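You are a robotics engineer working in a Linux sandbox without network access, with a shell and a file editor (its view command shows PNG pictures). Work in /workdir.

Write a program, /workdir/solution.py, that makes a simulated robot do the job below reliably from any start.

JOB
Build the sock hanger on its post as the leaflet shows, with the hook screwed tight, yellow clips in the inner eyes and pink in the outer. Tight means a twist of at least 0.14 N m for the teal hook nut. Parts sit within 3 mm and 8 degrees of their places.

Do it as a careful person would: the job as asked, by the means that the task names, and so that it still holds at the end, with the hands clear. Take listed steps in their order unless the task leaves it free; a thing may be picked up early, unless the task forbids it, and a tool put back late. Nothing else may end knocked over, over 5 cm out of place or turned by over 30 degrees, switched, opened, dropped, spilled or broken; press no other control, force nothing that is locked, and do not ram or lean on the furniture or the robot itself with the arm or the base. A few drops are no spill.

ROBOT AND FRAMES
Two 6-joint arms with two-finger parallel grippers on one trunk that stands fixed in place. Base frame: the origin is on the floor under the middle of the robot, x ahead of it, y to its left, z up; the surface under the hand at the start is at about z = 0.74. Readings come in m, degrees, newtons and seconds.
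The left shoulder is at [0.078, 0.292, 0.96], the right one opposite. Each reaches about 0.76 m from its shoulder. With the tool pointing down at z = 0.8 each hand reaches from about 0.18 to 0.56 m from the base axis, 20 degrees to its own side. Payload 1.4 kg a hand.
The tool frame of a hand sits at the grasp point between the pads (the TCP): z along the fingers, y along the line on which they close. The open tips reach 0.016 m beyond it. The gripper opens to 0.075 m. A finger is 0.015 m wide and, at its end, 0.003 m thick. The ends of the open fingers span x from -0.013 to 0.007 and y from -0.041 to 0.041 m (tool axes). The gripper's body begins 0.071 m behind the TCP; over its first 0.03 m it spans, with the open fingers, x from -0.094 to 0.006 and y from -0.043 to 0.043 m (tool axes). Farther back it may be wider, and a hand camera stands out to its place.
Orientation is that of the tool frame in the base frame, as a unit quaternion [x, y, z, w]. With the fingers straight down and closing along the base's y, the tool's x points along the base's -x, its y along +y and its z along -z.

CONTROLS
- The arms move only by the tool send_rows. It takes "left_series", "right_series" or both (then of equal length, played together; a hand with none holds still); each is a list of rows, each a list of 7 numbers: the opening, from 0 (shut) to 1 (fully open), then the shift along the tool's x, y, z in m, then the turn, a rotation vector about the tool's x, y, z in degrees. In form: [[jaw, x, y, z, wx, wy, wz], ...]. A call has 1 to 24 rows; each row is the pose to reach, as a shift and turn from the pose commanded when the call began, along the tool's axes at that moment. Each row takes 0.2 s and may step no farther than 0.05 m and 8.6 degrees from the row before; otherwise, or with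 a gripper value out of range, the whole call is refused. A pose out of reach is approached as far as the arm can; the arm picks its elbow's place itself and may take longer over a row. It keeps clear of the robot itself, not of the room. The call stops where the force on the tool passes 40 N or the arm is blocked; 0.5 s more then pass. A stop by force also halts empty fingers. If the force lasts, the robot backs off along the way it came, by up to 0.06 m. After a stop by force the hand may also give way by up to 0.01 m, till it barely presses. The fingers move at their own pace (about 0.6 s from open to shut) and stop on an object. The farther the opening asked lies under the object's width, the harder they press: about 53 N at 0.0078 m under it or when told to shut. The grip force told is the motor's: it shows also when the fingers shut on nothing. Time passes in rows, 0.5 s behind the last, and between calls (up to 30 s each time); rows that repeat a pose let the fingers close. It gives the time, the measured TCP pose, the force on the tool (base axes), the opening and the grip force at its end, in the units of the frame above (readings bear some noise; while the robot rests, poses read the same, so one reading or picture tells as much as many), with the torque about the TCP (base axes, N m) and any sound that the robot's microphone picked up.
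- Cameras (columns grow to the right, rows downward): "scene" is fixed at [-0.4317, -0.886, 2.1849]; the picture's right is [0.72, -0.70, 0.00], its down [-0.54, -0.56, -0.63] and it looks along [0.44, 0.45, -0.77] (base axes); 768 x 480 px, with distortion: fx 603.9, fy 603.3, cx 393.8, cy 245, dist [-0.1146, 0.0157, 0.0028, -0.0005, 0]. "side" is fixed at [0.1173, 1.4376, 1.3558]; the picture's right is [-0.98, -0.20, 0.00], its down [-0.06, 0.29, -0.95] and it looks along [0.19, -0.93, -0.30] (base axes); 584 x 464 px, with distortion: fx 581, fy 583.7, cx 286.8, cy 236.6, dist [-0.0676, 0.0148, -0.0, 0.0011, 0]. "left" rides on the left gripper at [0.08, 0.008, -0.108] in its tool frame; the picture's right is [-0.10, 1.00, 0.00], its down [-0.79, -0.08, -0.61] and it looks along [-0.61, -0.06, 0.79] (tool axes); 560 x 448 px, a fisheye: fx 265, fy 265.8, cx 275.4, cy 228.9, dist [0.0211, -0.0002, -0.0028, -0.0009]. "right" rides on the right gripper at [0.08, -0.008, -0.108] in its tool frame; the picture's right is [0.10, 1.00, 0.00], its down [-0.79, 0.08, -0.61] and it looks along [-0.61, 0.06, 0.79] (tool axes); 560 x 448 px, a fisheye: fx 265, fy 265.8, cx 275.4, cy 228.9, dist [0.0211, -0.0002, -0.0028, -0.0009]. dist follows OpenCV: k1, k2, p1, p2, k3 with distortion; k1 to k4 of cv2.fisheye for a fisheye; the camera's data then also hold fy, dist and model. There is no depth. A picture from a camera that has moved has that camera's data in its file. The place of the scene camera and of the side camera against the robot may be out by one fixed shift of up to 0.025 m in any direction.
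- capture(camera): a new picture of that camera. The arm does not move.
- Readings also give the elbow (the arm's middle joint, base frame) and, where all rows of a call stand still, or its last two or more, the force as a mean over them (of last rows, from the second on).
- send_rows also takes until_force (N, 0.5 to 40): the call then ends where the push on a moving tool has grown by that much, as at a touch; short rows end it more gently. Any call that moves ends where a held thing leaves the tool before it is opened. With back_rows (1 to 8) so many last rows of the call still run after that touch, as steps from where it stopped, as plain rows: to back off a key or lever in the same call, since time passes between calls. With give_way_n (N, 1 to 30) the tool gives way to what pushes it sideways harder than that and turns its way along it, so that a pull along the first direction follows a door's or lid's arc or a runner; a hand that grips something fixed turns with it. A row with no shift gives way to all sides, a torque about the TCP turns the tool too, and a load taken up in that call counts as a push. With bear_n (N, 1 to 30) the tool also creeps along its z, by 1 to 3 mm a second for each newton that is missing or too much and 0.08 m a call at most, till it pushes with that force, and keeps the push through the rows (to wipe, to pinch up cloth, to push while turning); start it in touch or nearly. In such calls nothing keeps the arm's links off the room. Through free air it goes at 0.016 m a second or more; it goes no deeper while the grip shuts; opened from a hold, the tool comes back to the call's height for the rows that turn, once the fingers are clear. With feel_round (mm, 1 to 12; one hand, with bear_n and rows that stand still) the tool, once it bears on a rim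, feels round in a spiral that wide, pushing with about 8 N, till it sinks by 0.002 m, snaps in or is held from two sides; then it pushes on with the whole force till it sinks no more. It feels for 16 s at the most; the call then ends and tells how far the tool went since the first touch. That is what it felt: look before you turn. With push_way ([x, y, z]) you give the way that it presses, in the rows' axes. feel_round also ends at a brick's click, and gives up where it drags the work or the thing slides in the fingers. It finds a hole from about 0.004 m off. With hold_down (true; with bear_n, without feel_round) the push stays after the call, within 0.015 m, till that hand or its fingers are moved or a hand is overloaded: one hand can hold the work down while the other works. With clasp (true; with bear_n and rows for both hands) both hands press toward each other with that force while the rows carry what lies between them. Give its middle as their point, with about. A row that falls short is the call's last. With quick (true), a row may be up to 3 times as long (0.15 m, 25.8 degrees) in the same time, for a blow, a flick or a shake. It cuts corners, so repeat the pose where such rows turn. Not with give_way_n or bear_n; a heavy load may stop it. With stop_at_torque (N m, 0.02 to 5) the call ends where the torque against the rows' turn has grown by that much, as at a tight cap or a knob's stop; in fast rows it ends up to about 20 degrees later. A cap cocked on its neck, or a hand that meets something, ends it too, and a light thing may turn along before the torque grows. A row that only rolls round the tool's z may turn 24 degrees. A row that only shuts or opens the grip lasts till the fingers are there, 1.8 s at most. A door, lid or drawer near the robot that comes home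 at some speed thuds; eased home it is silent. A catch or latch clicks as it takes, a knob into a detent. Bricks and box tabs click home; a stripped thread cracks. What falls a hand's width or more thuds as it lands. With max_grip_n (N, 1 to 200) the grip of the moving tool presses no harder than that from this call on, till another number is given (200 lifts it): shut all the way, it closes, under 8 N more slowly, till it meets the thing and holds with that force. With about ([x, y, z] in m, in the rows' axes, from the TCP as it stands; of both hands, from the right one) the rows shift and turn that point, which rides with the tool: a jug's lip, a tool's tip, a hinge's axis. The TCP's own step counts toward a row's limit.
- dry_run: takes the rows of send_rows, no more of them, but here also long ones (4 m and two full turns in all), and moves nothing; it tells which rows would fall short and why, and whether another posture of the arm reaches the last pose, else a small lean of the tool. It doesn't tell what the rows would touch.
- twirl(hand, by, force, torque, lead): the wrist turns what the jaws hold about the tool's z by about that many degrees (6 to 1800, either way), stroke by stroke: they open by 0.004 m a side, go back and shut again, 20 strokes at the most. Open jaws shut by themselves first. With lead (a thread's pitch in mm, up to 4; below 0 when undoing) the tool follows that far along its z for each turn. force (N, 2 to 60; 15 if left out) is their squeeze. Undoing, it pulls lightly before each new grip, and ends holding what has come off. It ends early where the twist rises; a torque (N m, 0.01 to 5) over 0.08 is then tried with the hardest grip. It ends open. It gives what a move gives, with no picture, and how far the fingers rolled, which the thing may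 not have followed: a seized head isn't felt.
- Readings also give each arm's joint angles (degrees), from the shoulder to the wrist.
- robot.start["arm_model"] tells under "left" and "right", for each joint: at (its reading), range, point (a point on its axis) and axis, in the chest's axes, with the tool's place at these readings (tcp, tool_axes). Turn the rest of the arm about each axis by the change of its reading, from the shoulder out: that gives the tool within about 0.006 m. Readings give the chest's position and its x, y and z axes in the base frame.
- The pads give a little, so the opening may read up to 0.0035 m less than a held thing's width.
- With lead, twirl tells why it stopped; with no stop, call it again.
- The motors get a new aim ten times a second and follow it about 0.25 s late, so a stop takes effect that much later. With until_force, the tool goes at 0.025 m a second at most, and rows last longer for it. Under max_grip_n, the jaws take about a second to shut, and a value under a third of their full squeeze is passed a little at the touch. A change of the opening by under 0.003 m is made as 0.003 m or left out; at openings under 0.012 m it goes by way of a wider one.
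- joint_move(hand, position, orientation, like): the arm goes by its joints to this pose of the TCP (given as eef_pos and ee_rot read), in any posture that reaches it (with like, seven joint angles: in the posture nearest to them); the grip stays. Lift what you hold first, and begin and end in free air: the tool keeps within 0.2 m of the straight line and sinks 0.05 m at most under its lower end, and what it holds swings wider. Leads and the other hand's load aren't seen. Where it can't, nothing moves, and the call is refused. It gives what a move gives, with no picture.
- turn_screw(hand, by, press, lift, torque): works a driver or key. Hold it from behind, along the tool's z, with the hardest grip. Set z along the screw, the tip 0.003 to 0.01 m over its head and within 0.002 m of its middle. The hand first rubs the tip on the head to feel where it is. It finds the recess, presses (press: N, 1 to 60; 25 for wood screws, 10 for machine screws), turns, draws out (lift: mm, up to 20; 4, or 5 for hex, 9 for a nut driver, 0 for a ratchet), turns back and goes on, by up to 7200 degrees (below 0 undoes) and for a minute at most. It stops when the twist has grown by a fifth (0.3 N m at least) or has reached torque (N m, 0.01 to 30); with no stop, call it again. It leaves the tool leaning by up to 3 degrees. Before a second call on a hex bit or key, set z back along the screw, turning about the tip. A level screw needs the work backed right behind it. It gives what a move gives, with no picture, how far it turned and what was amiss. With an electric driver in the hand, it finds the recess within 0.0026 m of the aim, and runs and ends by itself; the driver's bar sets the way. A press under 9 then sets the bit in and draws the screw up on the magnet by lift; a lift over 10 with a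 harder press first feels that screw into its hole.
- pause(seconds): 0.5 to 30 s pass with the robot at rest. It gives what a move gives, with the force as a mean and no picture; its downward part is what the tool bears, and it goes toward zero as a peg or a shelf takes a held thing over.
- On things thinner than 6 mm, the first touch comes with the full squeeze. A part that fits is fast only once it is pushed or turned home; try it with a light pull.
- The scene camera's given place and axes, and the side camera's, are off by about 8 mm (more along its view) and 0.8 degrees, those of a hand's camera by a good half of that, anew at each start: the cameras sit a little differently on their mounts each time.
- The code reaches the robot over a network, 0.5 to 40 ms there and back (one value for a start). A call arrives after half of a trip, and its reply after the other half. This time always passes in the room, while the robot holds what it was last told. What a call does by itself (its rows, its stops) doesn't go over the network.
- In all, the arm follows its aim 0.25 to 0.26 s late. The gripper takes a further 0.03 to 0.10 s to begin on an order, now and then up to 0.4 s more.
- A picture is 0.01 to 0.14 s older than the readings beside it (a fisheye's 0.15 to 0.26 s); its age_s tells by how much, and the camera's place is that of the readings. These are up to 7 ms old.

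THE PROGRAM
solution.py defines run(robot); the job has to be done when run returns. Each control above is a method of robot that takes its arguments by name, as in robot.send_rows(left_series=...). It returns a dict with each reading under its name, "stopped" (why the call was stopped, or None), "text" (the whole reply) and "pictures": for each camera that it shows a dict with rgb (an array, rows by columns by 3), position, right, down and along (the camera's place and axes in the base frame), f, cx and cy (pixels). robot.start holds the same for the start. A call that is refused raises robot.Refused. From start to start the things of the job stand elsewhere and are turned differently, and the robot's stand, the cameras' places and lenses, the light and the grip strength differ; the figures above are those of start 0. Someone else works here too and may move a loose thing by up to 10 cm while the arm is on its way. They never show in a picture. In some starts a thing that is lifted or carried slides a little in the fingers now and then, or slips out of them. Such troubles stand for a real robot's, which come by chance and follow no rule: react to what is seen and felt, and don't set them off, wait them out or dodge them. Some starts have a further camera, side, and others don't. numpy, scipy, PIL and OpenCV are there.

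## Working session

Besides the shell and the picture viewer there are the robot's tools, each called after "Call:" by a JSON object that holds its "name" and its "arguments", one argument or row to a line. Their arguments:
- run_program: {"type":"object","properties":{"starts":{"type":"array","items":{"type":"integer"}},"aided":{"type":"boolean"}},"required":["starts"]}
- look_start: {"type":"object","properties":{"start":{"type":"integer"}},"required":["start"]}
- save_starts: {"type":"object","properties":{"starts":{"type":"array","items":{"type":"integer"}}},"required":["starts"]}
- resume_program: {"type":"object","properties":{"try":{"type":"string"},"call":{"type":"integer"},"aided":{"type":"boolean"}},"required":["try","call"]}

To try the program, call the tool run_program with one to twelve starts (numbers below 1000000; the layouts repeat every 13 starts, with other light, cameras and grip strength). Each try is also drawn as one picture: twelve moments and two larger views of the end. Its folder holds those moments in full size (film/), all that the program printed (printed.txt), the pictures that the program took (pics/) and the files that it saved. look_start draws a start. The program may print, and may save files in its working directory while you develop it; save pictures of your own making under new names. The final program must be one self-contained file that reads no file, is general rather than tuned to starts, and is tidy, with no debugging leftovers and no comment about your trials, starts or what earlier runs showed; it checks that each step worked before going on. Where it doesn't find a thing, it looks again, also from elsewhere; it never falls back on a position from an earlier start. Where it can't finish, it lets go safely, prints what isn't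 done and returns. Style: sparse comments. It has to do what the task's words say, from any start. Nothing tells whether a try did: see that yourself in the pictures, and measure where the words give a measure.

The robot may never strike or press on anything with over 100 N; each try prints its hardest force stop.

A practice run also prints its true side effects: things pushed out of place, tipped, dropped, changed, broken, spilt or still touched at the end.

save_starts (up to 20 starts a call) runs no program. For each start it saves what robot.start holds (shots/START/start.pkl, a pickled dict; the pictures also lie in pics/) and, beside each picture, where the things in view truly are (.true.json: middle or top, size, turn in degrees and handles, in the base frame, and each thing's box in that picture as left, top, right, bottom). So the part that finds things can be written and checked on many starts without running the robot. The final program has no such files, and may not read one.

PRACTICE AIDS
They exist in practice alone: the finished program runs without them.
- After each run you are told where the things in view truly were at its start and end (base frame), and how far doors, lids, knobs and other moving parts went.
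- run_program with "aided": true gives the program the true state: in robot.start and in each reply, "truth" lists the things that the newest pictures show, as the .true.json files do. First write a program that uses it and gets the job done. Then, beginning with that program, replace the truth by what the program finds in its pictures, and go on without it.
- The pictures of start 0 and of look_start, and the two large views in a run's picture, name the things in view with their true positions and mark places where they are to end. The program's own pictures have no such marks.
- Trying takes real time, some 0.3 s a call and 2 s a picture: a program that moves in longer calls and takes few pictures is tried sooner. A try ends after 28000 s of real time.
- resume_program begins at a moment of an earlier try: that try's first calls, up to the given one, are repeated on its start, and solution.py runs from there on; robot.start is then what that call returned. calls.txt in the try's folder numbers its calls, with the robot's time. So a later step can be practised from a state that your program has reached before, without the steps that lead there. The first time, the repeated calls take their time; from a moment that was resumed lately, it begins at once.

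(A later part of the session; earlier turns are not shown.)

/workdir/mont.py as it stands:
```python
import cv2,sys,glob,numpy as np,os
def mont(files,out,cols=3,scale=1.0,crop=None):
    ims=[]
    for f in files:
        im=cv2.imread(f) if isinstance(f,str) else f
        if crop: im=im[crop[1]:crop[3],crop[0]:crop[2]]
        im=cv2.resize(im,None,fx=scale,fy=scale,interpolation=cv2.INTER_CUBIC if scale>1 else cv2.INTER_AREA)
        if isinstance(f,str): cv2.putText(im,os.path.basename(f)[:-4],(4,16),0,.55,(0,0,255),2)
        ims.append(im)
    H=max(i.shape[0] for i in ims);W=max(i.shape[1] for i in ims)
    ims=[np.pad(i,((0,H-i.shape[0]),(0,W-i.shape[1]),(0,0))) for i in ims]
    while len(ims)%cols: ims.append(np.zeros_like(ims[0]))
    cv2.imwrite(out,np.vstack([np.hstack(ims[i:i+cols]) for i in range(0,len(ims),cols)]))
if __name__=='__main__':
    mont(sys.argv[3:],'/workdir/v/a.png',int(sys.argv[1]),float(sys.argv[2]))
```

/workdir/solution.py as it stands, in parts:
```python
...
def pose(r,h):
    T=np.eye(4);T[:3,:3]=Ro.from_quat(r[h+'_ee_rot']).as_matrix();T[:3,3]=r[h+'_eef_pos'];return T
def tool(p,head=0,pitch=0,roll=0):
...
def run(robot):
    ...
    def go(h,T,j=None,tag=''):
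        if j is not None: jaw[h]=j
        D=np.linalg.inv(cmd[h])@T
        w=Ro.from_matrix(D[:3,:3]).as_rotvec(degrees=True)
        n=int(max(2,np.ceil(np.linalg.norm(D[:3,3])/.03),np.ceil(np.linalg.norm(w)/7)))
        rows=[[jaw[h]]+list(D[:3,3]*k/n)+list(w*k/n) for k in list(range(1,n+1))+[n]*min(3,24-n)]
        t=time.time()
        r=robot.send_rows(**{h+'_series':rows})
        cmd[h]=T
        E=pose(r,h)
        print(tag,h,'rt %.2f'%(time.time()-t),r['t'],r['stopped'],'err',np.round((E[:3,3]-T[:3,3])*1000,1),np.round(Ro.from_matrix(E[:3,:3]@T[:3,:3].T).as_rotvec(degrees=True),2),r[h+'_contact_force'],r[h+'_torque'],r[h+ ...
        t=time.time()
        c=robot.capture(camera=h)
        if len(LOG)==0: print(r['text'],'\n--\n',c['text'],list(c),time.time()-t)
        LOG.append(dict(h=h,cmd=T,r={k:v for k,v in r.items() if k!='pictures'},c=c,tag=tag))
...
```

View /workdir/v/a.png

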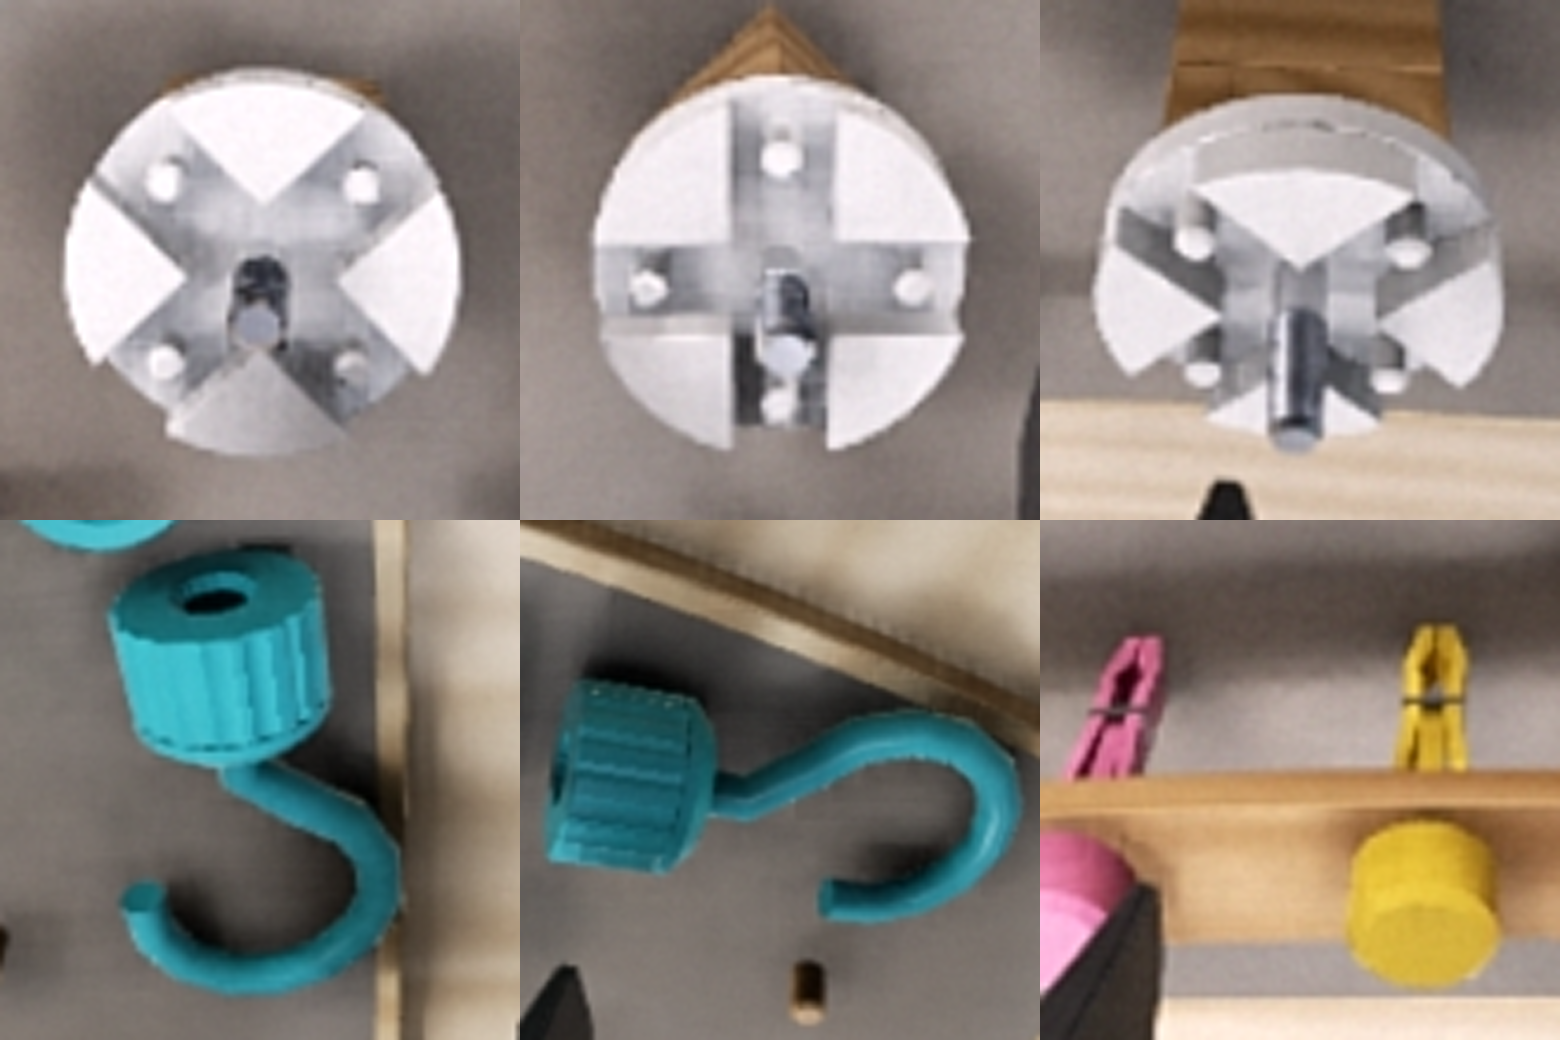

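```bash
mkdir -p /workdir/src && cd /workdir/src && cat > a_geom.py <<'EOF'
import itertools
import math

import cv2
import numpy as np
from scipy.spatial import ConvexHull
from scipy.spatial.transform import Rotation

MM = 0.001
DEG = math.pi / 180
EX, EY, EZ = np.eye(3)
HANDS = ("left", "right")


# ---------------------------------------------------------------- frames

def unit(v):
    return v / np.maximum(np.linalg.norm(v, axis=-1, keepdims=True), 1e-12)


def rot(vector):
    return Rotation.from_rotvec(vector).as_matrix()


def rotvec(matrix):
    return Rotation.from_matrix(matrix).as_rotvec()


def frame(position=(0, 0, 0), rotation=np.eye(3)):
    position, rotation = np.asarray(position, float), np.asarray(rotation, float)
    T = np.zeros(np.broadcast_shapes(position.shape[:-1], rotation.shape[:-2]) + (4, 4))
    T[..., :3, :3], T[..., :3, 3], T[..., 3, 3] = rotation, position, 1
    return T


def spin(axis, angle):
    return frame(rotation=rot(np.multiply.outer(angle, axis)))


def inv(T):
    back = np.swapaxes(T[..., :3, :3], -1, -2)
    return frame(-(back @ T[..., :3, 3:])[..., 0], back)


def apply(T, points):
    return np.asarray(points) @ T[:3, :3].T + T[:3, 3]


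def nudged(T, step):
    """T shifted and turned about its own origin, along the outer axes."""
    return frame(T[:3, 3] + step[:3], rot(step[3:]) @ T[:3, :3])


def gap(T, start):
    """The step for which nudged(start, step) is T."""
    return np.r_[T[:3, 3] - start[:3, 3], rotvec(T[:3, :3] @ start[:3, :3].T)]


def shifted(T, shift):
    T = T.copy()
    T[..., :3, 3] += shift
    return T


def along(axis, side=None):
    z = unit(np.asarray(axis, float))
    if side is None:
        side = EX if abs(z[0]) < 0.9 else EY
    x = unit(side - z * (side @ z))
    return np.column_stack([x, np.cross(z, x), z])


def tool_pose(position, heading=0.0, pitch=0.0, roll=0.0):
    """Fingers down, camera behind; pitch swings the fingers toward the heading."""
    turn = spin(EZ, heading) @ spin(EY, math.pi - np.asarray(pitch)) @ spin(EX, roll)
    return frame(position, turn[..., :3, :3])


def wrap(angle):
    return (angle + math.pi) % (2 * math.pi) - math.pi


# ---------------------------------------------------------------- kinematics

SHOULDER = {"left": np.array([0.06, 0.3, 0.96]), "right": np.array([0.06, -0.3, 0.96])}
AXES = np.array([EZ, EY, EY, EY, EX, EZ])
LINKS = np.array([[0.02, 0, 0], [0, 0, 0.264], [-0.06, 0, 0.245], [0, 0, 0.074], [0, 0, 0],
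                  [0.044, 0, 0.1663]])
LIMITS = np.radians([[-120, 120], [-60, 112], [32, 168], [-85, 85], [-82, 82], [-115, 115]])


def chain(hand, q):
    """Frames at the six joints and at the TCP."""
    q = np.asarray(q)
    frames = [frame(SHOULDER[hand] + np.zeros(q.shape[:-1] + (3,)))]
    for i in range(6):
        frames.append(frames[-1] @ spin(AXES[i], q[..., i]) @ frame(LINKS[i]))
    return frames


def forward(hand, q):
    return chain(hand, q)[-1]


def jacobian(hand, q):
    frames = chain(hand, q)
    axes = np.array([F[:3, :3] @ axis for F, axis in zip(frames, AXES)])
    levers = frames[-1][:3, 3] - np.array([F[:3, 3] for F in frames[:6]])
    return np.hstack([np.cross(axes, levers), axes]).T


def inverse(hand, T):
    """Joint angles for TCP poses; out of reach, the elbow comes out straight."""
    R = T[..., :3, :3]
    wrist = T[..., :3, 3] - R @ LINKS[5] - SHOULDER[hand]
    swing = np.arctan2(wrist[..., 1], wrist[..., 0])
    R = spin(EZ, -swing)[..., :3, :3] @ R
    pitch = np.arctan2(R[..., 0, 2], R[..., 2, 2]) % (2 * math.pi)
    out = np.hypot(wrist[..., 0], wrist[..., 1]) - LINKS[0, 0] - LINKS[3, 2] * np.sin(pitch)
    up = wrist[..., 2] - LINKS[3, 2] * np.cos(pitch)
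    upper, fore = np.linalg.norm(LINKS[1:3], axis=1)
    bend = np.arccos(np.clip((out ** 2 + up ** 2 - upper ** 2 - fore ** 2) / (2 * upper * fore), -1, 1))
    lift = np.arctan2(out, up) - np.arctan2(fore * np.sin(bend), upper + fore * np.cos(bend))
    elbow = bend + math.atan2(-LINKS[2, 0], LINKS[2, 2])
    return np.stack([swing, lift, elbow, pitch - lift - elbow, -np.arcsin(np.clip(R[..., 1, 2], -1, 1)),
                     np.arctan2(R[..., 1, 0], R[..., 1, 1])], axis=-1)


def slack(q):
    """Angle left to the nearest joint limit."""
    return np.minimum(q - LIMITS[:, 0], LIMITS[:, 1] - q).min(axis=-1)


def read_joints(reply, hand):
    """Joint angles, sharpened by the finer reading of the TCP."""
    q = np.radians(np.delete(reply[hand + "_joint angles"], 2)) - [0, 0, 0, 0, math.pi / 2, 0]
    if hand == "left":
        q *= [-1, 1, 1, 1, -1, -1]
    J = jacobian(hand, q)[:3]
    miss = reply[hand + "_eef_pos"] - forward(hand, q)[:3, 3]
    return q + J.T @ np.linalg.solve(J @ J.T + 0.1 ** 2 * np.eye(3), miss)
EOF
cat > b_solids.py <<'EOF'
from a_geom import *


# ---------------------------------------------------------------- solids

ROOM, GREY, WOOD, WHITE, TEAL, YELLOW, PINK, BLACK, STEEL = range(9)
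PLANES = 10


class Solid:
    """A convex hull or a tube, with samples of its edges: point, tangent and both faces' normals."""

    def __init__(self, colour, edges, centre, radius, planes=None, tube=None, place=np.eye(4)):
        self.colour, self.edges, self.centre, self.radius = colour, edges, centre, radius
        self.planes = np.zeros((PLANES, 4)) if planes is None else planes
        self.tube = np.zeros(3) if tube is None else tube
        self.place = place


def fractions(count):
    return (np.arange(count) + 0.5) / count


def hull(colour, corners, step=4 * MM):
    corners = np.asarray(corners, float)
    shell = ConvexHull(corners)
    edges = []
    for i, j in zip(*np.nonzero(shell.neighbors > np.arange(len(shell.neighbors))[:, None])):
        first, second = shell.equations[i, :3], shell.equations[shell.neighbors[i, j], :3]
        if first @ second < 0.99999:
            a, b = corners[np.delete(shell.simplices[i], j)]
            for f in fractions(max(1, round(np.linalg.norm(b - a) / step))):
                edges.append([a + f * (b - a), unit(b - a), first, second])
    planes = np.unique(shell.equations.round(7) + 0.0, axis=0)
    planes = planes[np.minimum(np.arange(PLANES), len(planes) - 1)]
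    centre = (corners.min(0) + corners.max(0)) / 2
    return Solid(colour, np.array(edges), centre, np.linalg.norm(corners - centre, axis=1).max(), planes=planes)


def box(colour, xs, ys, zs, place=np.eye(4), step=4 * MM):
    return hull(colour, apply(place, np.array(list(itertools.product(xs, ys, zs))) * MM), step)


def tube(colour, start, end, radius, bore=0.0, rims=True):
    start, end, radius, bore = np.array(start) * MM, np.array(end) * MM, radius * MM, bore * MM
    half = np.linalg.norm(end - start) / 2
    place = frame((start + end) / 2, along(end - start))

    def spoke(angle):
        return np.array([math.cos(angle), math.sin(angle), 0])

    edges = []
    for r, out in ((radius, 1), (bore, -1)) if rims else ():
        for angle in 2 * math.pi * fractions(max(12, round(r * 2500))) if r else ():
            for z in (-1, 1):
                edges.append([r * spoke(angle) + z * half * EZ, spoke(angle + math.pi / 2), z * EZ, out * spoke(angle)])
    for angle in 2 * math.pi * fractions(36):
        for f in fractions(max(1, round(half / (1.5 * MM)))):
            edges.append([radius * spoke(angle) + (2 * f - 1) * half * EZ, EZ,
                          spoke(angle - 5 * DEG), spoke(angle + 5 * DEG)])
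    edges = np.array(edges) @ place[:3, :3].T
    edges[:, 0] += place[:3, 3]
    return Solid(colour, edges, place[:3, 3], math.hypot(radius, half), tube=np.array([radius, bore, half]), place=place)


def upright(colour, x, y, low, high, radius, bore=0.0):
    return tube(colour, (x, y, low), (x, y, high), radius, bore)


class Shape:
    """Solids that make up one rigid thing."""

    def __init__(self, solids):
        self.solids = solids
        self.edges = np.concatenate([s.edges for s in solids])
        self.edge_colour = np.concatenate([np.full(len(s.edges), s.colour) for s in solids])
        for name in ("colour", "centre", "radius", "planes", "tube", "place"):
            setattr(self, name, np.array([getattr(s, name) for s in solids]))


class Scene:
    """Shapes at their poses, for casting rays."""

    def __init__(self, items):
        self.items = items
        self.owner = np.concatenate([np.full(len(shape.colour), i) for i, (shape, _) in enumerate(items)])
        self.centre = np.concatenate([apply(T, shape.centre) for shape, T in items])
        self.local = inv(np.concatenate([T @ shape.place for shape, T in items]))
        for name in ("colour", "radius", "planes", "tube"):
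            setattr(self, name, np.concatenate([getattr(shape, name) for shape, _ in items]))

    def cast(self, eye, rays):
        """For each ray: the distance, colour and item of the first hit."""
        offset = self.centre - eye
        reach = rays @ offset.T
        near = ((offset ** 2).sum(1) - reach ** 2 < self.radius ** 2) & (reach > -self.radius)
        ray, solid = np.nonzero(near)
        origin = (self.local[:, :3, :3] @ eye + self.local[:, :3, 3])[solid]
        way = np.einsum("nij,nj->ni", self.local[solid, :3, :3], rays[ray])
        is_tube = self.tube[solid, 0] > 0
        distance = np.empty(len(ray))
        distance[is_tube] = hit_tubes(origin[is_tube], way[is_tube], self.tube[solid[is_tube]])
        distance[~is_tube] = hit_hulls(origin[~is_tube], way[~is_tube], self.planes[solid[~is_tube]])
        depth, colour, owner = np.full(len(rays), np.inf), np.full(len(rays), ROOM), np.full(len(rays), -1)
        np.minimum.at(depth, ray, distance)
        first = np.isfinite(distance) & (distance == depth[ray])
        colour[ray[first]], owner[ray[first]] = self.colour[solid[first]], self.owner[solid[first]]
        return depth, colour, owner


def hit_hulls(origin, way, planes):
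    height = np.einsum("nkj,nj->nk", planes[..., :3], origin) + planes[..., 3]
    slope = np.einsum("nkj,nj->nk", planes[..., :3], way) + 1e-12
    t = -height / slope
    enter, leave = np.where(slope < 0, t, -np.inf).max(1), np.where(slope > 0, t, np.inf).min(1)
    return np.where((enter < leave) & (enter > 0), enter, np.inf)


def hit_tubes(origin, way, size):
    a = (way[:, :2] ** 2).sum(1) + 1e-12
    middle = -(origin[:, :2] * way[:, :2]).sum(1) / a
    miss = (origin[:, :2] ** 2).sum(1) - a * middle ** 2
    outer, inner = np.sqrt(np.maximum(size[:, :2].T ** 2 - miss, 0) / a)
    ends = (np.array([[-1], [1]]) * size[:, 2] - origin[:, 2]) / (way[:, 2] + 1e-12)
    enter, leave = np.maximum(middle - outer, ends.min(0)), np.minimum(middle + outer, ends.max(0))
    enter = np.where(abs(enter - middle) < inner, middle + inner, enter)
    return np.where((enter < leave) & (enter > 0), enter, np.inf)
EOF
cat > d_view.py <<'EOF'
from b_solids import *


# ---------------------------------------------------------------- pictures

PAINT = np.array([[120, 120, 120], [135, 127, 122], [205, 170, 125], [225, 225, 230], [45, 165, 175],
                  [230, 200, 40], [235, 135, 190], [30, 30, 33], [100, 100, 110]], float)


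def contrast_table():
    """For each pair of colours, the mix of R, G and B that steps by about one between them."""
    step = PAINT[:, None] - PAINT[None]
    grey = step.mean(-1, keepdims=True)
    mix = step - 0.85 * grey
    table = mix / np.maximum((mix * step).sum(-1, keepdims=True), 1)
    for pair in ((STEEL, GREY), (STEEL, WHITE), (STEEL, BLACK), (GREY, ROOM), (WOOD, ROOM), (WHITE, ROOM),
                 (STEEL, ROOM)):
        table[pair] = table[pair[::-1]] = 0
    return table


CONTRAST = contrast_table()


class View:
    """One picture with its lens and the pose of its camera."""

    def __init__(self, picture):
        self.rgb = np.asarray(picture["rgb"], np.float32)
        self.focal = np.array([picture["f"], picture.get("fy", picture["f"])])
        self.middle = np.array([picture["cx"], picture["cy"]])
        self.dist = np.asarray(picture.get("dist", np.zeros(5)), float)
        self.fisheye = picture.get("model") == "fisheye"
        axes = np.column_stack([picture[name] for name in ("right", "down", "along")])
        self.pose = frame(picture["position"], Rotation.from_matrix(axes).as_matrix())

    def bent(self, angle):
        return angle * np.polyval(np.r_[self.dist[3::-1], 1], angle ** 2)

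    def pixels(self, local):
        if self.fisheye:
            side = np.hypot(local[..., :1], local[..., 1:2]) + 1e-12
            flat = local[..., :2] / side * self.bent(np.minimum(np.arctan2(side, local[..., 2:]), 1.6))
        else:
            flat = np.clip(local[..., :2] / np.maximum(local[..., 2:], 1e-3), -1.2, 1.2)
            flat = flat * np.polyval([self.dist[1], self.dist[0], 1], (flat ** 2).sum(-1, keepdims=True))
        return flat * self.focal + self.middle

    def project(self, points):
        return self.pixels((points - self.pose[:3, 3]) @ self.pose[:3, :3])

    def rays(self, pixels):
        flat = (pixels - self.middle) / self.focal
        size = np.linalg.norm(flat, axis=-1, keepdims=True) + 1e-12
        true = size.copy()
        for _ in range(5):
            true += size - (self.bent(true) if self.fisheye
                            else true * np.polyval([self.dist[1], self.dist[0], 1], true ** 2))
        angle = true if self.fisheye else np.arctan(true)
        return np.concatenate([flat / size * np.sin(angle), np.cos(angle)], axis=-1) @ self.pose[:3, :3].T

    def on_level(self, pixels, z):
        rays = self.rays(pixels)
        return self.pose[:3, 3] + rays * ((z - self.pose[2, 3]) / np.minimum(rays[..., 2:], -1e-3))

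    def inside(self, pixels, margin=4):
        ok = ((pixels > margin) & (pixels < np.array(self.rgb.shape[1::-1]) - 1 - margin)).all(-1)
        if self.fisheye:
            ok &= np.linalg.norm(pixels - self.middle, axis=-1) < 1.06 * self.focal[0] - margin
        return ok

    def sample(self, pixels, image=None):
        pixels = pixels.astype(np.float32)
        return cv2.remap(self.rgb if image is None else image, pixels[..., 0], pixels[..., 1], cv2.INTER_LINEAR,
                         borderMode=cv2.BORDER_REPLICATE)


class Outline:
    """The visible outline of some of a scene's items, with the picture's edge strength across it."""

    def __init__(self, view, scene, indices, span, most=900):
        self.view, self.span = view, span
        eye = view.pose[:3, 3]
        found = []
        for i in indices:
            shape, T = scene.items[i]
            sight = shape.edges[:, 0] - apply(inv(T), eye)
            keep = np.nonzero((sight * shape.edges[:, 2]).sum(1) * (sight * shape.edges[:, 3]).sum(1) < 0)[0]
            edges = shape.edges[keep] @ T[:3, :3].T
            edges[:, 0] += T[:3, 3]
            found.append((edges, shape.edge_colour[keep], np.full(len(keep), i), keep))
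        edges, colour, item, number = map(np.concatenate, zip(*found))
        points = edges[:, 0]
        pixels = view.project(points)
        normal = unit(view.project(points + 1e-4 * edges[:, 1]) - pixels)[:, ::-1] * [1, -1]
        outward = view.project(points + 1e-4 * (edges[:, 2] + edges[:, 3])) - pixels
        normal *= np.sign((normal * outward).sum(1))[:, None]
        keep = np.nonzero(view.inside(pixels))[0]
        keep = keep[::max(1, len(keep) // (2 * most))]
        probes = pixels[keep] + np.array([-0.3, -2.0, 0.6, 2.5])[:, None, None] * normal[keep]
        depth, seen, _ = (a.reshape(4, -1) for a in scene.cast(eye, view.rays(probes.reshape(-1, 2))))
        distance = np.linalg.norm(points[keep] - eye, axis=1)
        clear = ((seen[0] == colour[keep]) & (seen[1] == seen[0]) & (seen[2] == seen[3])
                 & (depth[0] > distance - 6 * MM) & (depth[2] > distance - 6 * MM)
                 & CONTRAST[colour[keep], seen[2]].any(1))
        keep, self.beyond = keep[clear], seen[2][clear]
        self.points, self.pixels, self.normal = points[keep], pixels[keep], normal[keep]
        self.item, self.colour, self.number = item[keep], colour[keep], number[keep]
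        self.offsets = np.arange(-span, span + 0.01, 0.5 if span < 8 else 1.0)
        self.strength = self.edge_strength() if len(keep) else np.zeros((0, len(self.offsets)))

    def edge_strength(self):
        step = self.offsets[1] - self.offsets[0]
        taps = np.arange(-6, 7) * step
        kernel = -taps * np.exp(-0.5 * (taps / (0.5 + 0.9 * step)) ** 2)
        offsets = np.arange(-self.span + taps[0], self.span - taps[0] + 0.01, step)
        spots = self.pixels[:, None] + offsets[:, None] * self.normal[:, None]
        across = self.normal[:, None, ::-1] * [0.9, -0.9]
        colours = (self.view.sample(spots + across) + self.view.sample(spots - across)) / 2
        profile = np.einsum("nkc,nc->nk", colours, CONTRAST[self.colour, self.beyond])
        windows = np.lib.stride_tricks.sliding_window_view(profile, len(taps), axis=1)
        return windows @ (kernel / kernel[kernel > 0].sum()) * self.view.inside(spots[:, 6:-6], 2)

    def slopes(self, origin):
        """Pixels that each point moves outward for a shift of the item and a turn about the origin."""
        shift = np.stack([((self.view.project(self.points + 1e-5 * e) - self.pixels) * self.normal).sum(1) / 1e-5
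                          for e in np.eye(3)], axis=1)
        return np.hstack([shift, np.cross(self.points - origin, shift)])

    def matches(self, expected, width):
        """Offset of the best edge near the expected one, and how well it shows."""
        s = self.strength
        peak = (s[:, 1:-1] >= s[:, :-2]) & (s[:, 1:-1] > s[:, 2:]) & (s[:, 1:-1] > 0.1)
        merit = peak * np.sqrt(abs(s[:, 1:-1])) * np.exp(-0.5 * ((self.offsets[1:-1] - expected[:, None]) / width) ** 2)
        k, n = merit.argmax(1) + 1, np.arange(len(s))
        curve = np.minimum(s[n, k - 1] - 2 * s[n, k] + s[n, k + 1], -1e-9)
        fine = np.clip(0.5 * (s[n, k - 1] - s[n, k + 1]) / curve, -0.5, 0.5)
        return (self.offsets[k] + fine * (self.offsets[1] - self.offsets[0]),
                peak[n, k - 1] * np.clip(s[n, k] / 0.4, 0, 1))


def best_overlay(outlines, slopes, mean, cover, tries=1200):
    """The step that lays the outlines best on edges, searched within the given spread."""
    rng = np.random.default_rng(0)
    weight = np.linalg.inv(cover)
    J = np.concatenate(slopes)
    offsets = outlines[0].offsets
    strength = np.clip(np.concatenate([o.strength for o in outlines]), -0.1, 0.5).astype(np.float32)
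    pick = rng.permutation(len(J))[:260]
    J, strength = J[pick], np.pad(strength[pick], ((0, 0), (1, 1)))
    steps = rng.multivariate_normal(mean, cover, 2 * tries)
    for blur in (4.0, 3.0, 2.0, 1.5, 1.0):
        soft = cv2.GaussianBlur(strength, (0, 1), blur) * math.sqrt(blur)
        k = np.clip((steps @ J.T - offsets[0]) / (offsets[1] - offsets[0]) + 1.5, 0, len(offsets) + 1).astype(int)
        score = soft[np.arange(len(J)), k].mean(1) - 0.001 * ((steps - mean) @ weight * (steps - mean)).sum(1)
        best = steps[np.argsort(-score)[:30]]
        jitter = np.linalg.inv(J.T @ J / len(J) / (0.6 * blur) ** 2 + 4 * weight)
        steps = best[rng.integers(30, size=tries)] + rng.multivariate_normal(0 * mean, jitter, tries)
    return best[0]


def settle(outlines, slopes, mean, cover, step, widths):
    """Robust least squares for the step; also its covariance and the share of the outline that was found."""
    J, weight = np.concatenate(slopes), np.linalg.inv(cover)
    noise = 0.5 ** 2 * (1 + len(J) / 60)
    for width in widths:
        offset, trust = map(np.concatenate, zip(*(o.matches(s @ step, width) for o, s in zip(outlines, slopes))))
        for _ in range(3):
            w = trust * np.maximum(1 - ((offset - J @ step) / (1.5 * width)) ** 2, 0) ** 2
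            information = J.T @ (J * w[:, None]) / noise + weight
            step = np.linalg.solve(information, J.T @ (w * offset) / noise + weight @ mean)
    return step, np.linalg.inv(information), (trust > 0) & (abs(offset - J @ step) < 1.2)


def spread(shift, turn):
    """Covariance of a pose from its deviations in mm and degrees."""
    return np.diag(np.r_[np.ones(3) * shift * MM, np.ones(3) * turn * DEG] ** 2)


class Fit:
    def __init__(self, pose, cover, hits):
        self.pose, self.cover, self.count = pose, cover, int(hits.sum())
        self.share = hits.mean() if len(hits) else 0.0


def align(trace, prior, cover, sign=1, start=None):
    """The pose, near the prior, at which trace(pose, span) gives outlines that lie on the pictures' edges."""
    pose = prior if start is None else start
    fit = Fit(pose, cover, np.zeros(0, bool))
    for span in (30, 6, 3):
        outlines = trace(pose, span)
        slopes = [sign * o.slopes(pose[:3, 3]) for o in outlines]
        if sum(map(len, slopes)) < 8:
            return Fit(pose, cover, np.zeros(0, bool))
        mean, step = gap(prior, pose), np.zeros(6)
        if span == 30:
            step = best_overlay(outlines, slopes, mean, cover)
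        step, posterior, hits = settle(outlines, slopes, mean, cover, step, {30: (3, 2), 6: (3, 2, 1.5), 3: (1.5, 1)}[span])
        pose = nudged(pose, step)
        fit = Fit(pose, posterior, hits)
    return fit
EOF
cat > ../dims.py <<'EOF'
import sys; sys.path.insert(0,'/workdir/src')
from d_view import *
import json,os
D=dict(bx0=-170,bx1=130,by=410,bz=749,inset=5,mz=749.6,post=20,postz=805,pr=110,pw=5,pl=5,pz=813,
 rx0=-95,rx1=15,rw=15,ry0=-392,ry1=-180,rz=817,rt=8,leg=10,
 lx0=-120,lx1=-30,lw=4,ly0=180,ly1=390,lz=759,dx=65,dy=235,dr=28.5,db=5,dz0=757,dz1=765,nx=65,ny=325,nr=3.3,nz=765,
 hr=29,hz0=805,hz1=813,hz2=822,hs=8,sr=4,sz=847,gr=2.7,gd=21,gz=820,
 ax=-142.5,aw=7.5,ah=7.5,ab=3.5,e1=68,e2=122,er=13,eb=8.5,at=10,
 cr=11,ch=14,sk=7,sl=12,cw=6,cd=4,cl=60,cw2=4)
if os.path.exists('/workdir/dims.json'): D.update(json.load(open('/workdir/dims.json')))
class P: 
    def __init__(s,d): s.__dict__.update(d)
def board(d):
    p=P(d);S=[box(WOOD,(p.bx0,p.bx1),(-p.by,p.by),(740,p.bz),step=.0093),
      box(GREY,(p.bx0+p.inset,p.bx1-p.inset),(-p.by+p.inset,p.by-p.inset),(p.mz-.5,p.mz),step=.0093),
      box(WOOD,(-p.post,p.post),(-p.post,p.post),(p.mz,p.postz))]
    for k in range(4): S.append(box(WOOD,(p.pr-p.pl,p.pr+p.pl),(-p.pw,p.pw),(p.mz,p.pz),spin(EZ,(45+90*k)*DEG)))
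    for x in (p.rx0,p.rx1):
        S.append(box(WOOD,(x-p.rw,x+p.rw),(p.ry0,p.ry1),(p.rz-p.rt,p.rz),step=.006))
        for y in ((p.ry0,p.ry0+p.leg),(p.ry1-p.leg,p.ry1)): S.append(box(WOOD,(x-p.rw,x+p.rw),y,(p.mz,p.rz-p.rt)))
    for x in (p.lx0,p.lx1): S.append(box(WOOD,(x-p.lw,x+p.lw),(p.ly0,p.ly1),(p.mz,p.lz),step=.006))
    S+=[upright(WOOD,p.nx,p.ny,p.mz,p.nz,p.nr),upright(WOOD,p.dx,p.dy,p.mz,p.nz,p.nr)]
    return Shape(S)
def hub(d):
    p=P(d);S=[upright(WHITE,0,0,p.hz0,p.hz1,p.hr),upright(STEEL,0,0,p.hz1,p.sz,p.sr)]
    for k in range(4):
        T=spin(EZ,(45+90*k)*DEG);a=math.asin(p.hs/p.hr)
        pts=[(p.hs,p.hs)]+[(p.hr*math.cos(t),p.hr*math.sin(t)) for t in np.linspace(a,math.pi/2-a,7)]
        S.append(hull(WHITE,apply(T,np.array([(x,y,z) for x,y in pts for z in (p.hz1,p.hz2)])*MM)))
        c=apply(T,[p.gd,0,0]);S.append(upright(WHITE,c[0],c[1],p.hz1,p.gz,p.gr))
    return Shape(S)
def arm(d):
    p=P(d);w=(-p.aw,p.aw);z=(0,p.at)
    return Shape([box(TEAL,(0,p.ah-p.ab),w,z),upright(TEAL,p.ah,0,0,p.at,p.ab*1.5,p.ab),box(TEAL,(p.ah+p.ab,p.e1-p.eb),w,z),
      box(TEAL,(p.ah-p.ab,p.ah+p.ab),(p.ab,p.aw),z),box(TEAL,(p.ah-p.ab,p.ah+p.ab),(-p.aw,-p.ab),z),
      upright(TEAL,p.e1,0,0,p.at,p.er,p.eb),box(TEAL,(p.e1+p.eb,p.e2-p.eb),w,z),upright(TEAL,p.e2,0,0,p.at,p.er,p.eb)])
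def disc(d):
    p=P(d);return Shape([upright(WHITE,0,0,0,p.dz1-p.dz0,p.dr,p.db)])
def clip(d,c):
    p=P(d);return Shape([upright(c,0,0,0,p.ch,p.cr),upright(c,0,0,-p.sl,0,p.sk),
       hull(c,np.array([(x*p.cw,y*p.cd,-p.sl) for x in(-1,1) for y in(-1,1)]+[(x*p.cw2,y*p.cd,-p.cl) for x in(-1,1) for y in(-1,1)])*MM)])
TABLE=Shape([box(WOOD,(-200,220),(-470,470),(700,740),step=1)])
def layout0(d,B):
    p=P(d);A=arm(d);it=[(board(d),B),(hub(d),B),(disc(d),B@frame(np.array([p.dx,p.dy,p.dz0])*MM))]
    for k in range(4): it.append((A,B@frame(np.array([p.ax,199+57*k,p.lz])*MM)))
    C={c:clip(d,c) for c in(YELLOW,PINK)}
    for i,x in enumerate((p.rx0,p.rx1)):
        for k in range(4): it.append((C[(YELLOW,PINK)[(i+k)%2]],B@frame(np.array([x,-205-54*k,p.rz])*MM)@spin(EZ,math.pi/2)))
    return it
def draw(view,outs,scale=2,crop=None):
    im=cv2.resize(view.rgb[...,::-1].astype(np.uint8),None,fx=scale,fy=scale,interpolation=cv2.INTER_CUBIC)
    for o in outs:
        if not len(o.pixels): continue
        off,tr=o.matches(np.zeros(len(o.pixels)),1.5)
        for px,f,t in zip(o.pixels,off,tr):
            c=tuple(int(round(v*8)) for v in (px+.5)*scale-.5)
            cv2.circle(im,c,10,(0,200,0) if t>0 and abs(f)<1 else (0,0,255),-1,cv2.LINE_AA,3)
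    return im if crop is None else im[crop[1]*scale:crop[3]*scale,crop[0]*scale:crop[2]*scale]
EOF
cd ..; cat > t1.py <<'EOF'
from dims import *
import pickle,time
from mont import mont
L=pickle.load(open('runs/004_start0/log.pkl','rb'))
B=frame([.425,-.16,0]);it=layout0(D,B)
G=Shape([hull(BLACK,np.array([(7,s*37,16),(7,s*42,16),(-5,s*40,16),(7,s*37,-71),(7,s*85,-71),(-90,s*37,-71),(-90,s*85,-71)])*MM) for s in(-1,1)]+[box(BLACK,(-94,8),(-60,60),(-200,-65))])
ims=[];np.set_printoptions(precision=1,suppress=True,linewidth=150)
out=[]
for i,l in enumerate(L):
    h=l['h'];v=View(l['c']['pictures'][h]);q=read_joints(l['r'],h);T=forward(h,q);M=inv(T)@v.pose;P0=v.pose.copy()
    def trace(pose,span):
        v.pose=pose
        return [Outline(v,Scene(it+[(TABLE,B),(G,pose@inv(M))]),range(len(it)),span)]
    t=time.time();f=align(trace,P0,spread(7,2.5),-1)
    g=gap(f.pose@inv(M),T)
    print(i,h,'%.2fs'%(time.time()-t),f.count,'%.2f'%f.share,g[:3]*1000,g[3:]/DEG,np.abs(inverse(h,T)-q).max()<1e-6,M[:3,3]*1000)
    ims.append(draw(v,trace(f.pose,3),2,(0,0,560,300)));out.append(f.pose)
pickle.dump(out,open('poses4.pkl','wb'))
mont([ims[i] for i in (1,6,11,16)],'v/a.png',2,.9)
EOF
python3 t1.py
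```

```text
0 right 0.18s 740 0.70 [ 0.6 11.   3.9] [ 0.9  2.6 -4.7] True [  80.1   -7.7 -107.3]
1 right 0.17s 1019 0.73 [-0.2  3.4  4.3] [-0.9  2.7 -4.6] True [  80.    -7.5 -107.3]
2 right 0.14s 849 0.67 [-0.2  0.2  3.9] [-1.7  2.6 -4.6] True [  80.    -7.6 -107.3]
3 right 0.09s 508 0.62 [-1.2  2.8  2.6] [-1.5  2.2 -4.4] True [  80.3   -7.5 -107.3]
4 right 0.11s 539 0.78 [-7.1 -5.9  4.5] [-2.   2.5 -4.9] True [  79.8   -7.4 -107.2]
5 right 0.11s 300 0.58 [5.1 1.9 1. ] [-1.8  2.5 -4.4] True [  80.1   -8.  -107.6]
6 right 0.07s 375 0.53 [-7.4 -0.4 -4.3] [ 0.2  1.7 -4.8] True [  80.4   -7.8 -107.2]
7 right 0.07s 364 0.52 [-7.7 -0.  -4.6] [ 0.2  1.7 -4.7] True [  80.2   -7.8 -107.4]
8 right 0.07s 371 0.53 [-7.6 -0.2 -4.4] [ 0.2  1.7 -4.8] True [  80.2   -7.8 -107.3]
9 right 0.16s 949 0.68 [0.1 2.2 3.2] [-1.7  2.3 -4.4] True [  80.1   -8.  -107.3]
10 right 0.10s 599 0.66 [ 0.5 11.4  5.1] [ 0.5  3.  -4.6] True [  80.1   -7.7 -107.1]
11 right 0.08s 313 0.50 [-2.6 12.9 -2.8] [ 1.8  2.1 -4.4] True [  80.2   -7.5 -107.1]
12 right 0.07s 264 0.63 [10.1  6.6  3.8] [ 1.1  2.3 -4.1] True [  79.9   -8.1 -107.4]
13 right 0.07s 308 0.62 [7.3 3.6 0.2] [ 1.2  0.7 -3.8] True [  80.4   -7.6 -107.3]
14 right 0.14s 937 0.77 [ 1.1 12.8  3.9] [ 1.1  2.5 -4.5] True [  80.1   -7.4 -107.5]
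15 left 0.10s 642 0.55 [1.  2.9 1.3] [ 0.5 -1.2  1.4] True [  79.7    8.3 -107.7]
16 left 0.09s 474 0.49 [2.5 3.5 2.3] [ 0.5 -0.9  1.4] True [  79.6    8.3 -107.6]
17 left 0.09s 383 0.46 [2.9 3.5 2.1] [ 0.6 -0.8  1.4] True [  79.7    8.6 -107.8]
18 left 0.05s 318 0.67 [0.3 1.1 2.1] [ 0.2 -1.   1.1] True [  79.6    8.5 -107.5]
19 left 0.05s 263 0.66 [0.2 3.7 1.7] [-0.2 -0.5  1.2] True [  79.8    8.5 -107.6]
20 left 0.04s 269 0.72 [0.5 1.4 3.1] [ 0.2 -0.9  1.3] True [  79.6    8.4 -107.6]
21 left 0.04s 185 0.61 [0.8 2.7 2.8] [ 0.8 -0.5  1. ] True [  79.3    7.9 -107.4]
22 left 0.25s 457 0.72 [0.2 1.8 2.7] [-0.3  0.2  1.4] True [  80.3    8.2 -107.9]
23 left 0.11s 345 0.55 [-1.2  2.4  0.8] [-0.2 -0.2  1.1] True [  79.9    8.5 -107.5]
24 left 0.09s 308 0.57 [-3.5 10.5 -0.9] [-0.2 -0.5  1.2] True [  80.3    8.2 -107.7]
```

View /workdir/v/a.png

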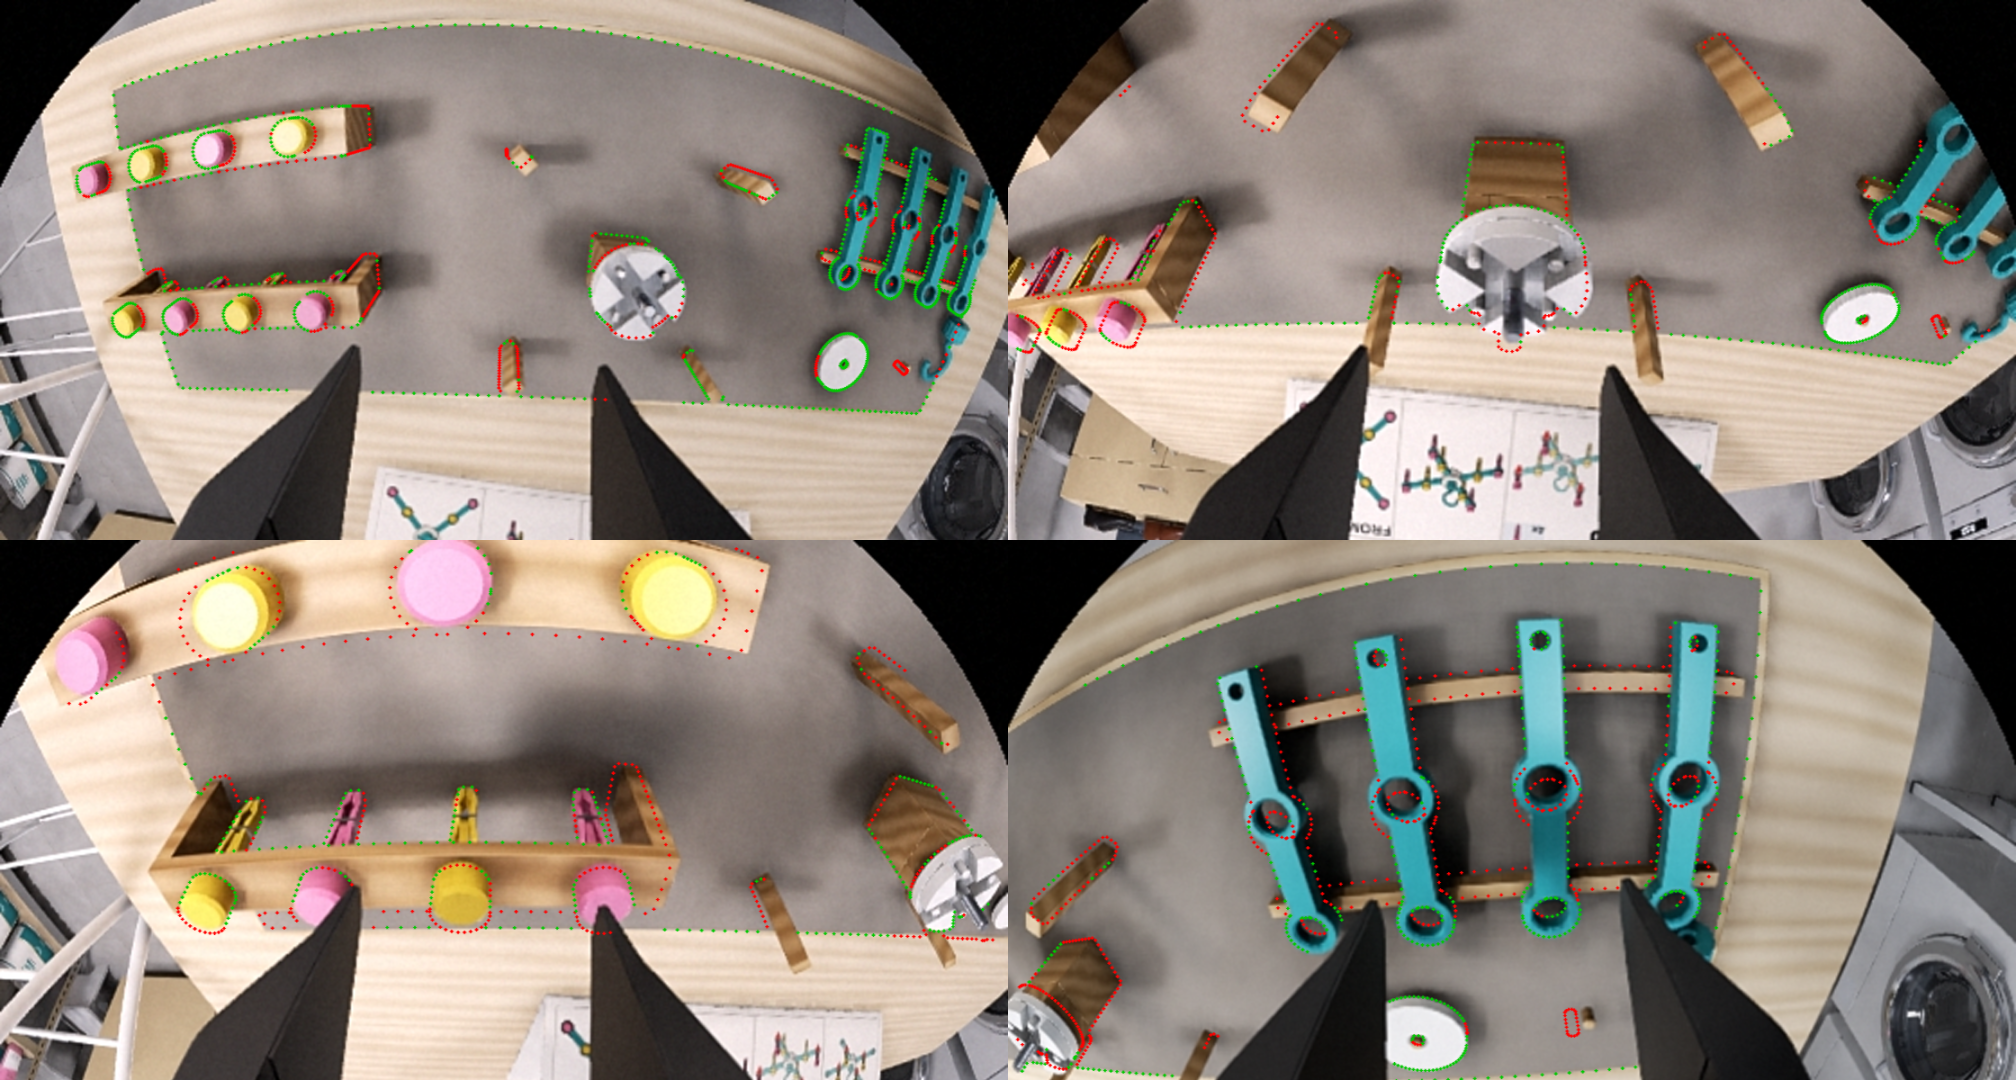

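```bash
cd /workdir; cat > ba.py <<'EOF'
from dims import *
from scipy.spatial import cKDTree
def world_edges(items):
    out=[]
    for s,T in items:
        e=s.edges@T[:3,:3].T;e[:,0]+=T[:3,3];out.append(e)
    return out
def key(e): return np.hstack([e[:,0]*1000,(e[:,2]+e[:,3])*3])
def bundle(D,build,views,extra,free,rounds=((6,4),(6,3),(6,2),(3,1.5),(3,1.2),(3,1)),fixcam=False,sig={},campri=None):
    """build(D)->items; extra(i,view)->occluders"""
    D=dict(D);D0=dict(D);nb=9;bias=np.zeros(nb)
    for span,width in rounds:
        it=build(D);E=world_edges(it);dE=[np.zeros((len(e),len(free),3)) for e in E]
        for j,n in enumerate(free):
            d=dict(D);d[n]+=.002;E2=world_edges(build(d))
            for i,(e,e2) in enumerate(zip(E,E2)):
                if e.shape==e2.shape and np.array_equal(e,e2): continue
                _,k=cKDTree(key(e2)).query(key(e));de=(e2[k,0]-e[:,0])/.002
                de[np.linalg.norm(de,axis=1)>.02]=0;dE[i][:,j]=de
        rows=[];nv=len(views);N=len(free)+nb+6*nv
        data=[]
        for i,v in enumerate(views):
            o=Outline(v,Scene(it+extra(i,v)),range(len(it)),span,2000)
            if len(o.points)<5: continue
            S=o.slopes(v.pose[:3,3]);J=np.zeros((len(S),N))
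            dp=np.array([dE[a][b] for a,b in zip(o.item,o.number)])
            J[:,:len(free)]=np.einsum('nkj,nj->nk',dp,S[:,:3])
            J[np.arange(len(S)),len(free)+o.colour]+=1;J[np.arange(len(S)),len(free)+o.beyond]-=1
            if not fixcam: J[:,len(free)+nb+6*i:len(free)+nb+6*i+6]=-S
            data.append((o,J))
        x=np.zeros(N);x[len(free):len(free)+nb]=bias
        W=np.r_[[1/sig.get(n,5)**2 for n in free],np.ones(nb)*30,np.tile(1/np.diag(campri if campri is not None else spread(20,5)),nv)];W[len(free)+GREY]=1e6
        m=np.r_[[D0[n]-D[n] for n in free],np.zeros(N-len(free))]
        for _ in range(4):
            A=np.diag(W);b=W*m;rs=[]
            for o,J in data:
                off,tr=o.matches(J@x,width);r=off-J@x;w=tr*np.maximum(1-(r/1.5/width)**2,0)**2
                A=A+J.T@(J*w[:,None]);b=b+J.T@(w*off);rs.append(r[w>.1])
            x=np.linalg.solve(A,b)
        for j,n in enumerate(free): D[n]+=x[j]
        bias=x[len(free):len(free)+nb]
        for i,v in enumerate(views): v.pose=nudged(v.pose,x[len(free)+nb+6*i:][:6])
        rs=np.concatenate(rs);print('rms %.3f n %d of %d'%(rs.std(),len(rs),sum(len(J) for _,J in data)),bias.round(2))
    sd=np.sqrt(np.diag(np.linalg.inv(A)))
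    print(' '.join('%s=%.2f%s'%(n,D[n],'(%.1f)'%sd[j] if sd[j]>.3 else '') for j,n in enumerate(free)))
    return D
EOF
cat > t2.py <<'EOF'
from ba import *
import pickle
from mont import mont
L=pickle.load(open('runs/004_start0/log.pkl','rb'));poses=pickle.load(open('poses4.pkl','rb'))
B=frame([.425,-.16,0])
G=Shape([hull(BLACK,np.array([(7,s*37,16),(7,s*42,16),(-5,s*40,16),(7,s*37,-71),(7,s*85,-71),(-90,s*37,-71),(-90,s*85,-71)])*MM) for s in(-1,1)]+[box(BLACK,(-94,8),(-60,60),(-200,-65))])
V=[];Ms=[]
for l,p in zip(L,poses):
    h=l['h'];v=View(l['c']['pictures'][h]);Ms.append(inv(forward(h,read_joints(l['r'],h)))@v.pose);v.pose=p;V.append(v)
ex=lambda i,v:[(TABLE,B),(G,v.pose@inv(Ms[i]))]
D.update(e1=64,ny=335,ry1=-178,rw=13,pr=111,lx0=-120,lx1=-28,ly0=176,ly1=393,aw=7,ah=8.5)
free=[k for k in D if k not in 'bx0 bx1 by rx0 rx1 rz dx dy dz0 dz1 lz ax at sz'.split()]
D=bundle(D,lambda d:layout0(d,B),V,ex,free,rounds=((7,5),(7,4),(6,3),(6,2),(3,1.5),(3,1.2),(3,1),(3,1)))
json.dump(D,open('dims.json','w'));pickle.dump([v.pose for v in V],open('poses4.pkl','wb'))
it=layout0(D,B)
mont([draw(V[i],[Outline(V[i],Scene(it+ex(i,V[i])),range(len(it)),3,2000)],2,(0,0,560,300)) for i in (4,6,11,19)],'v/a.png',2,.9)
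EOF
time python3 t2.py
```

```text
rms 0.985 n 17860 of 19181 [-0.46  0.   -0.14 -0.52 -0.43 -0.24 -0.39  0.    0.03]
rms 0.834 n 17809 of 19022 [-0.4   0.   -0.13 -0.49 -0.23 -0.21 -0.36  0.   -0.01]
rms 0.675 n 17632 of 19110 [-0.34  0.   -0.09 -0.38 -0.23 -0.18 -0.3   0.   -0.01]
rms 0.526 n 17158 of 19126 [-0.29  0.   -0.02 -0.23 -0.19 -0.14 -0.23  0.   -0.  ]
rms 0.415 n 16650 of 19182 [-0.27  0.    0.01 -0.19 -0.17 -0.13 -0.2   0.   -0.  ]
rms 0.359 n 16336 of 19215 [-0.26  0.    0.03 -0.16 -0.16 -0.13 -0.18  0.   -0.  ]
rms 0.323 n 16027 of 19209 [-0.26  0.    0.04 -0.14 -0.15 -0.12 -0.16  0.   -0.01]
rms 0.322 n 16003 of 19193 [-0.26  0.    0.04 -0.14 -0.15 -0.12 -0.16  0.   -0.01]
bz=749.00(5.0) inset=5.40 mz=749.11 post=19.71 postz=805.00(5.0) pr=105.00 pw=4.64 pl=5.71 pz=816.83 rw=13.83 ry0=-396.21(0.5) ry1=-175.36 rt=7.84 leg=9.56 lx0=-117.61 lx1=-27.89 lw=3.59 ly0=175.45 ly1=394.65 dr=28.50 db=5.00(5.0) nx=64.48 ny=334.44 nr=3.16 nz=767.24 hr=29.05 hz0=810.39 hz1=816.89(0.3) hz2=825.73 hs=7.63 sr=2.56 gr=2.70(5.0) gd=21.00(5.0) gz=820.00(5.0) aw=7.01 ah=7.83 ab=3.13 e1=62.63 e2=122.37 er=12.87 eb=8.46 cr=10.78 ch=12.30 sk=7.00(5.0) sl=12.02(5.0) cw=6.38(0.4) cd=4.92 cl=58.17(0.3) cw2=3.99
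real	0m26.134s
user	0m32.637s
sys	0m0.451s
```

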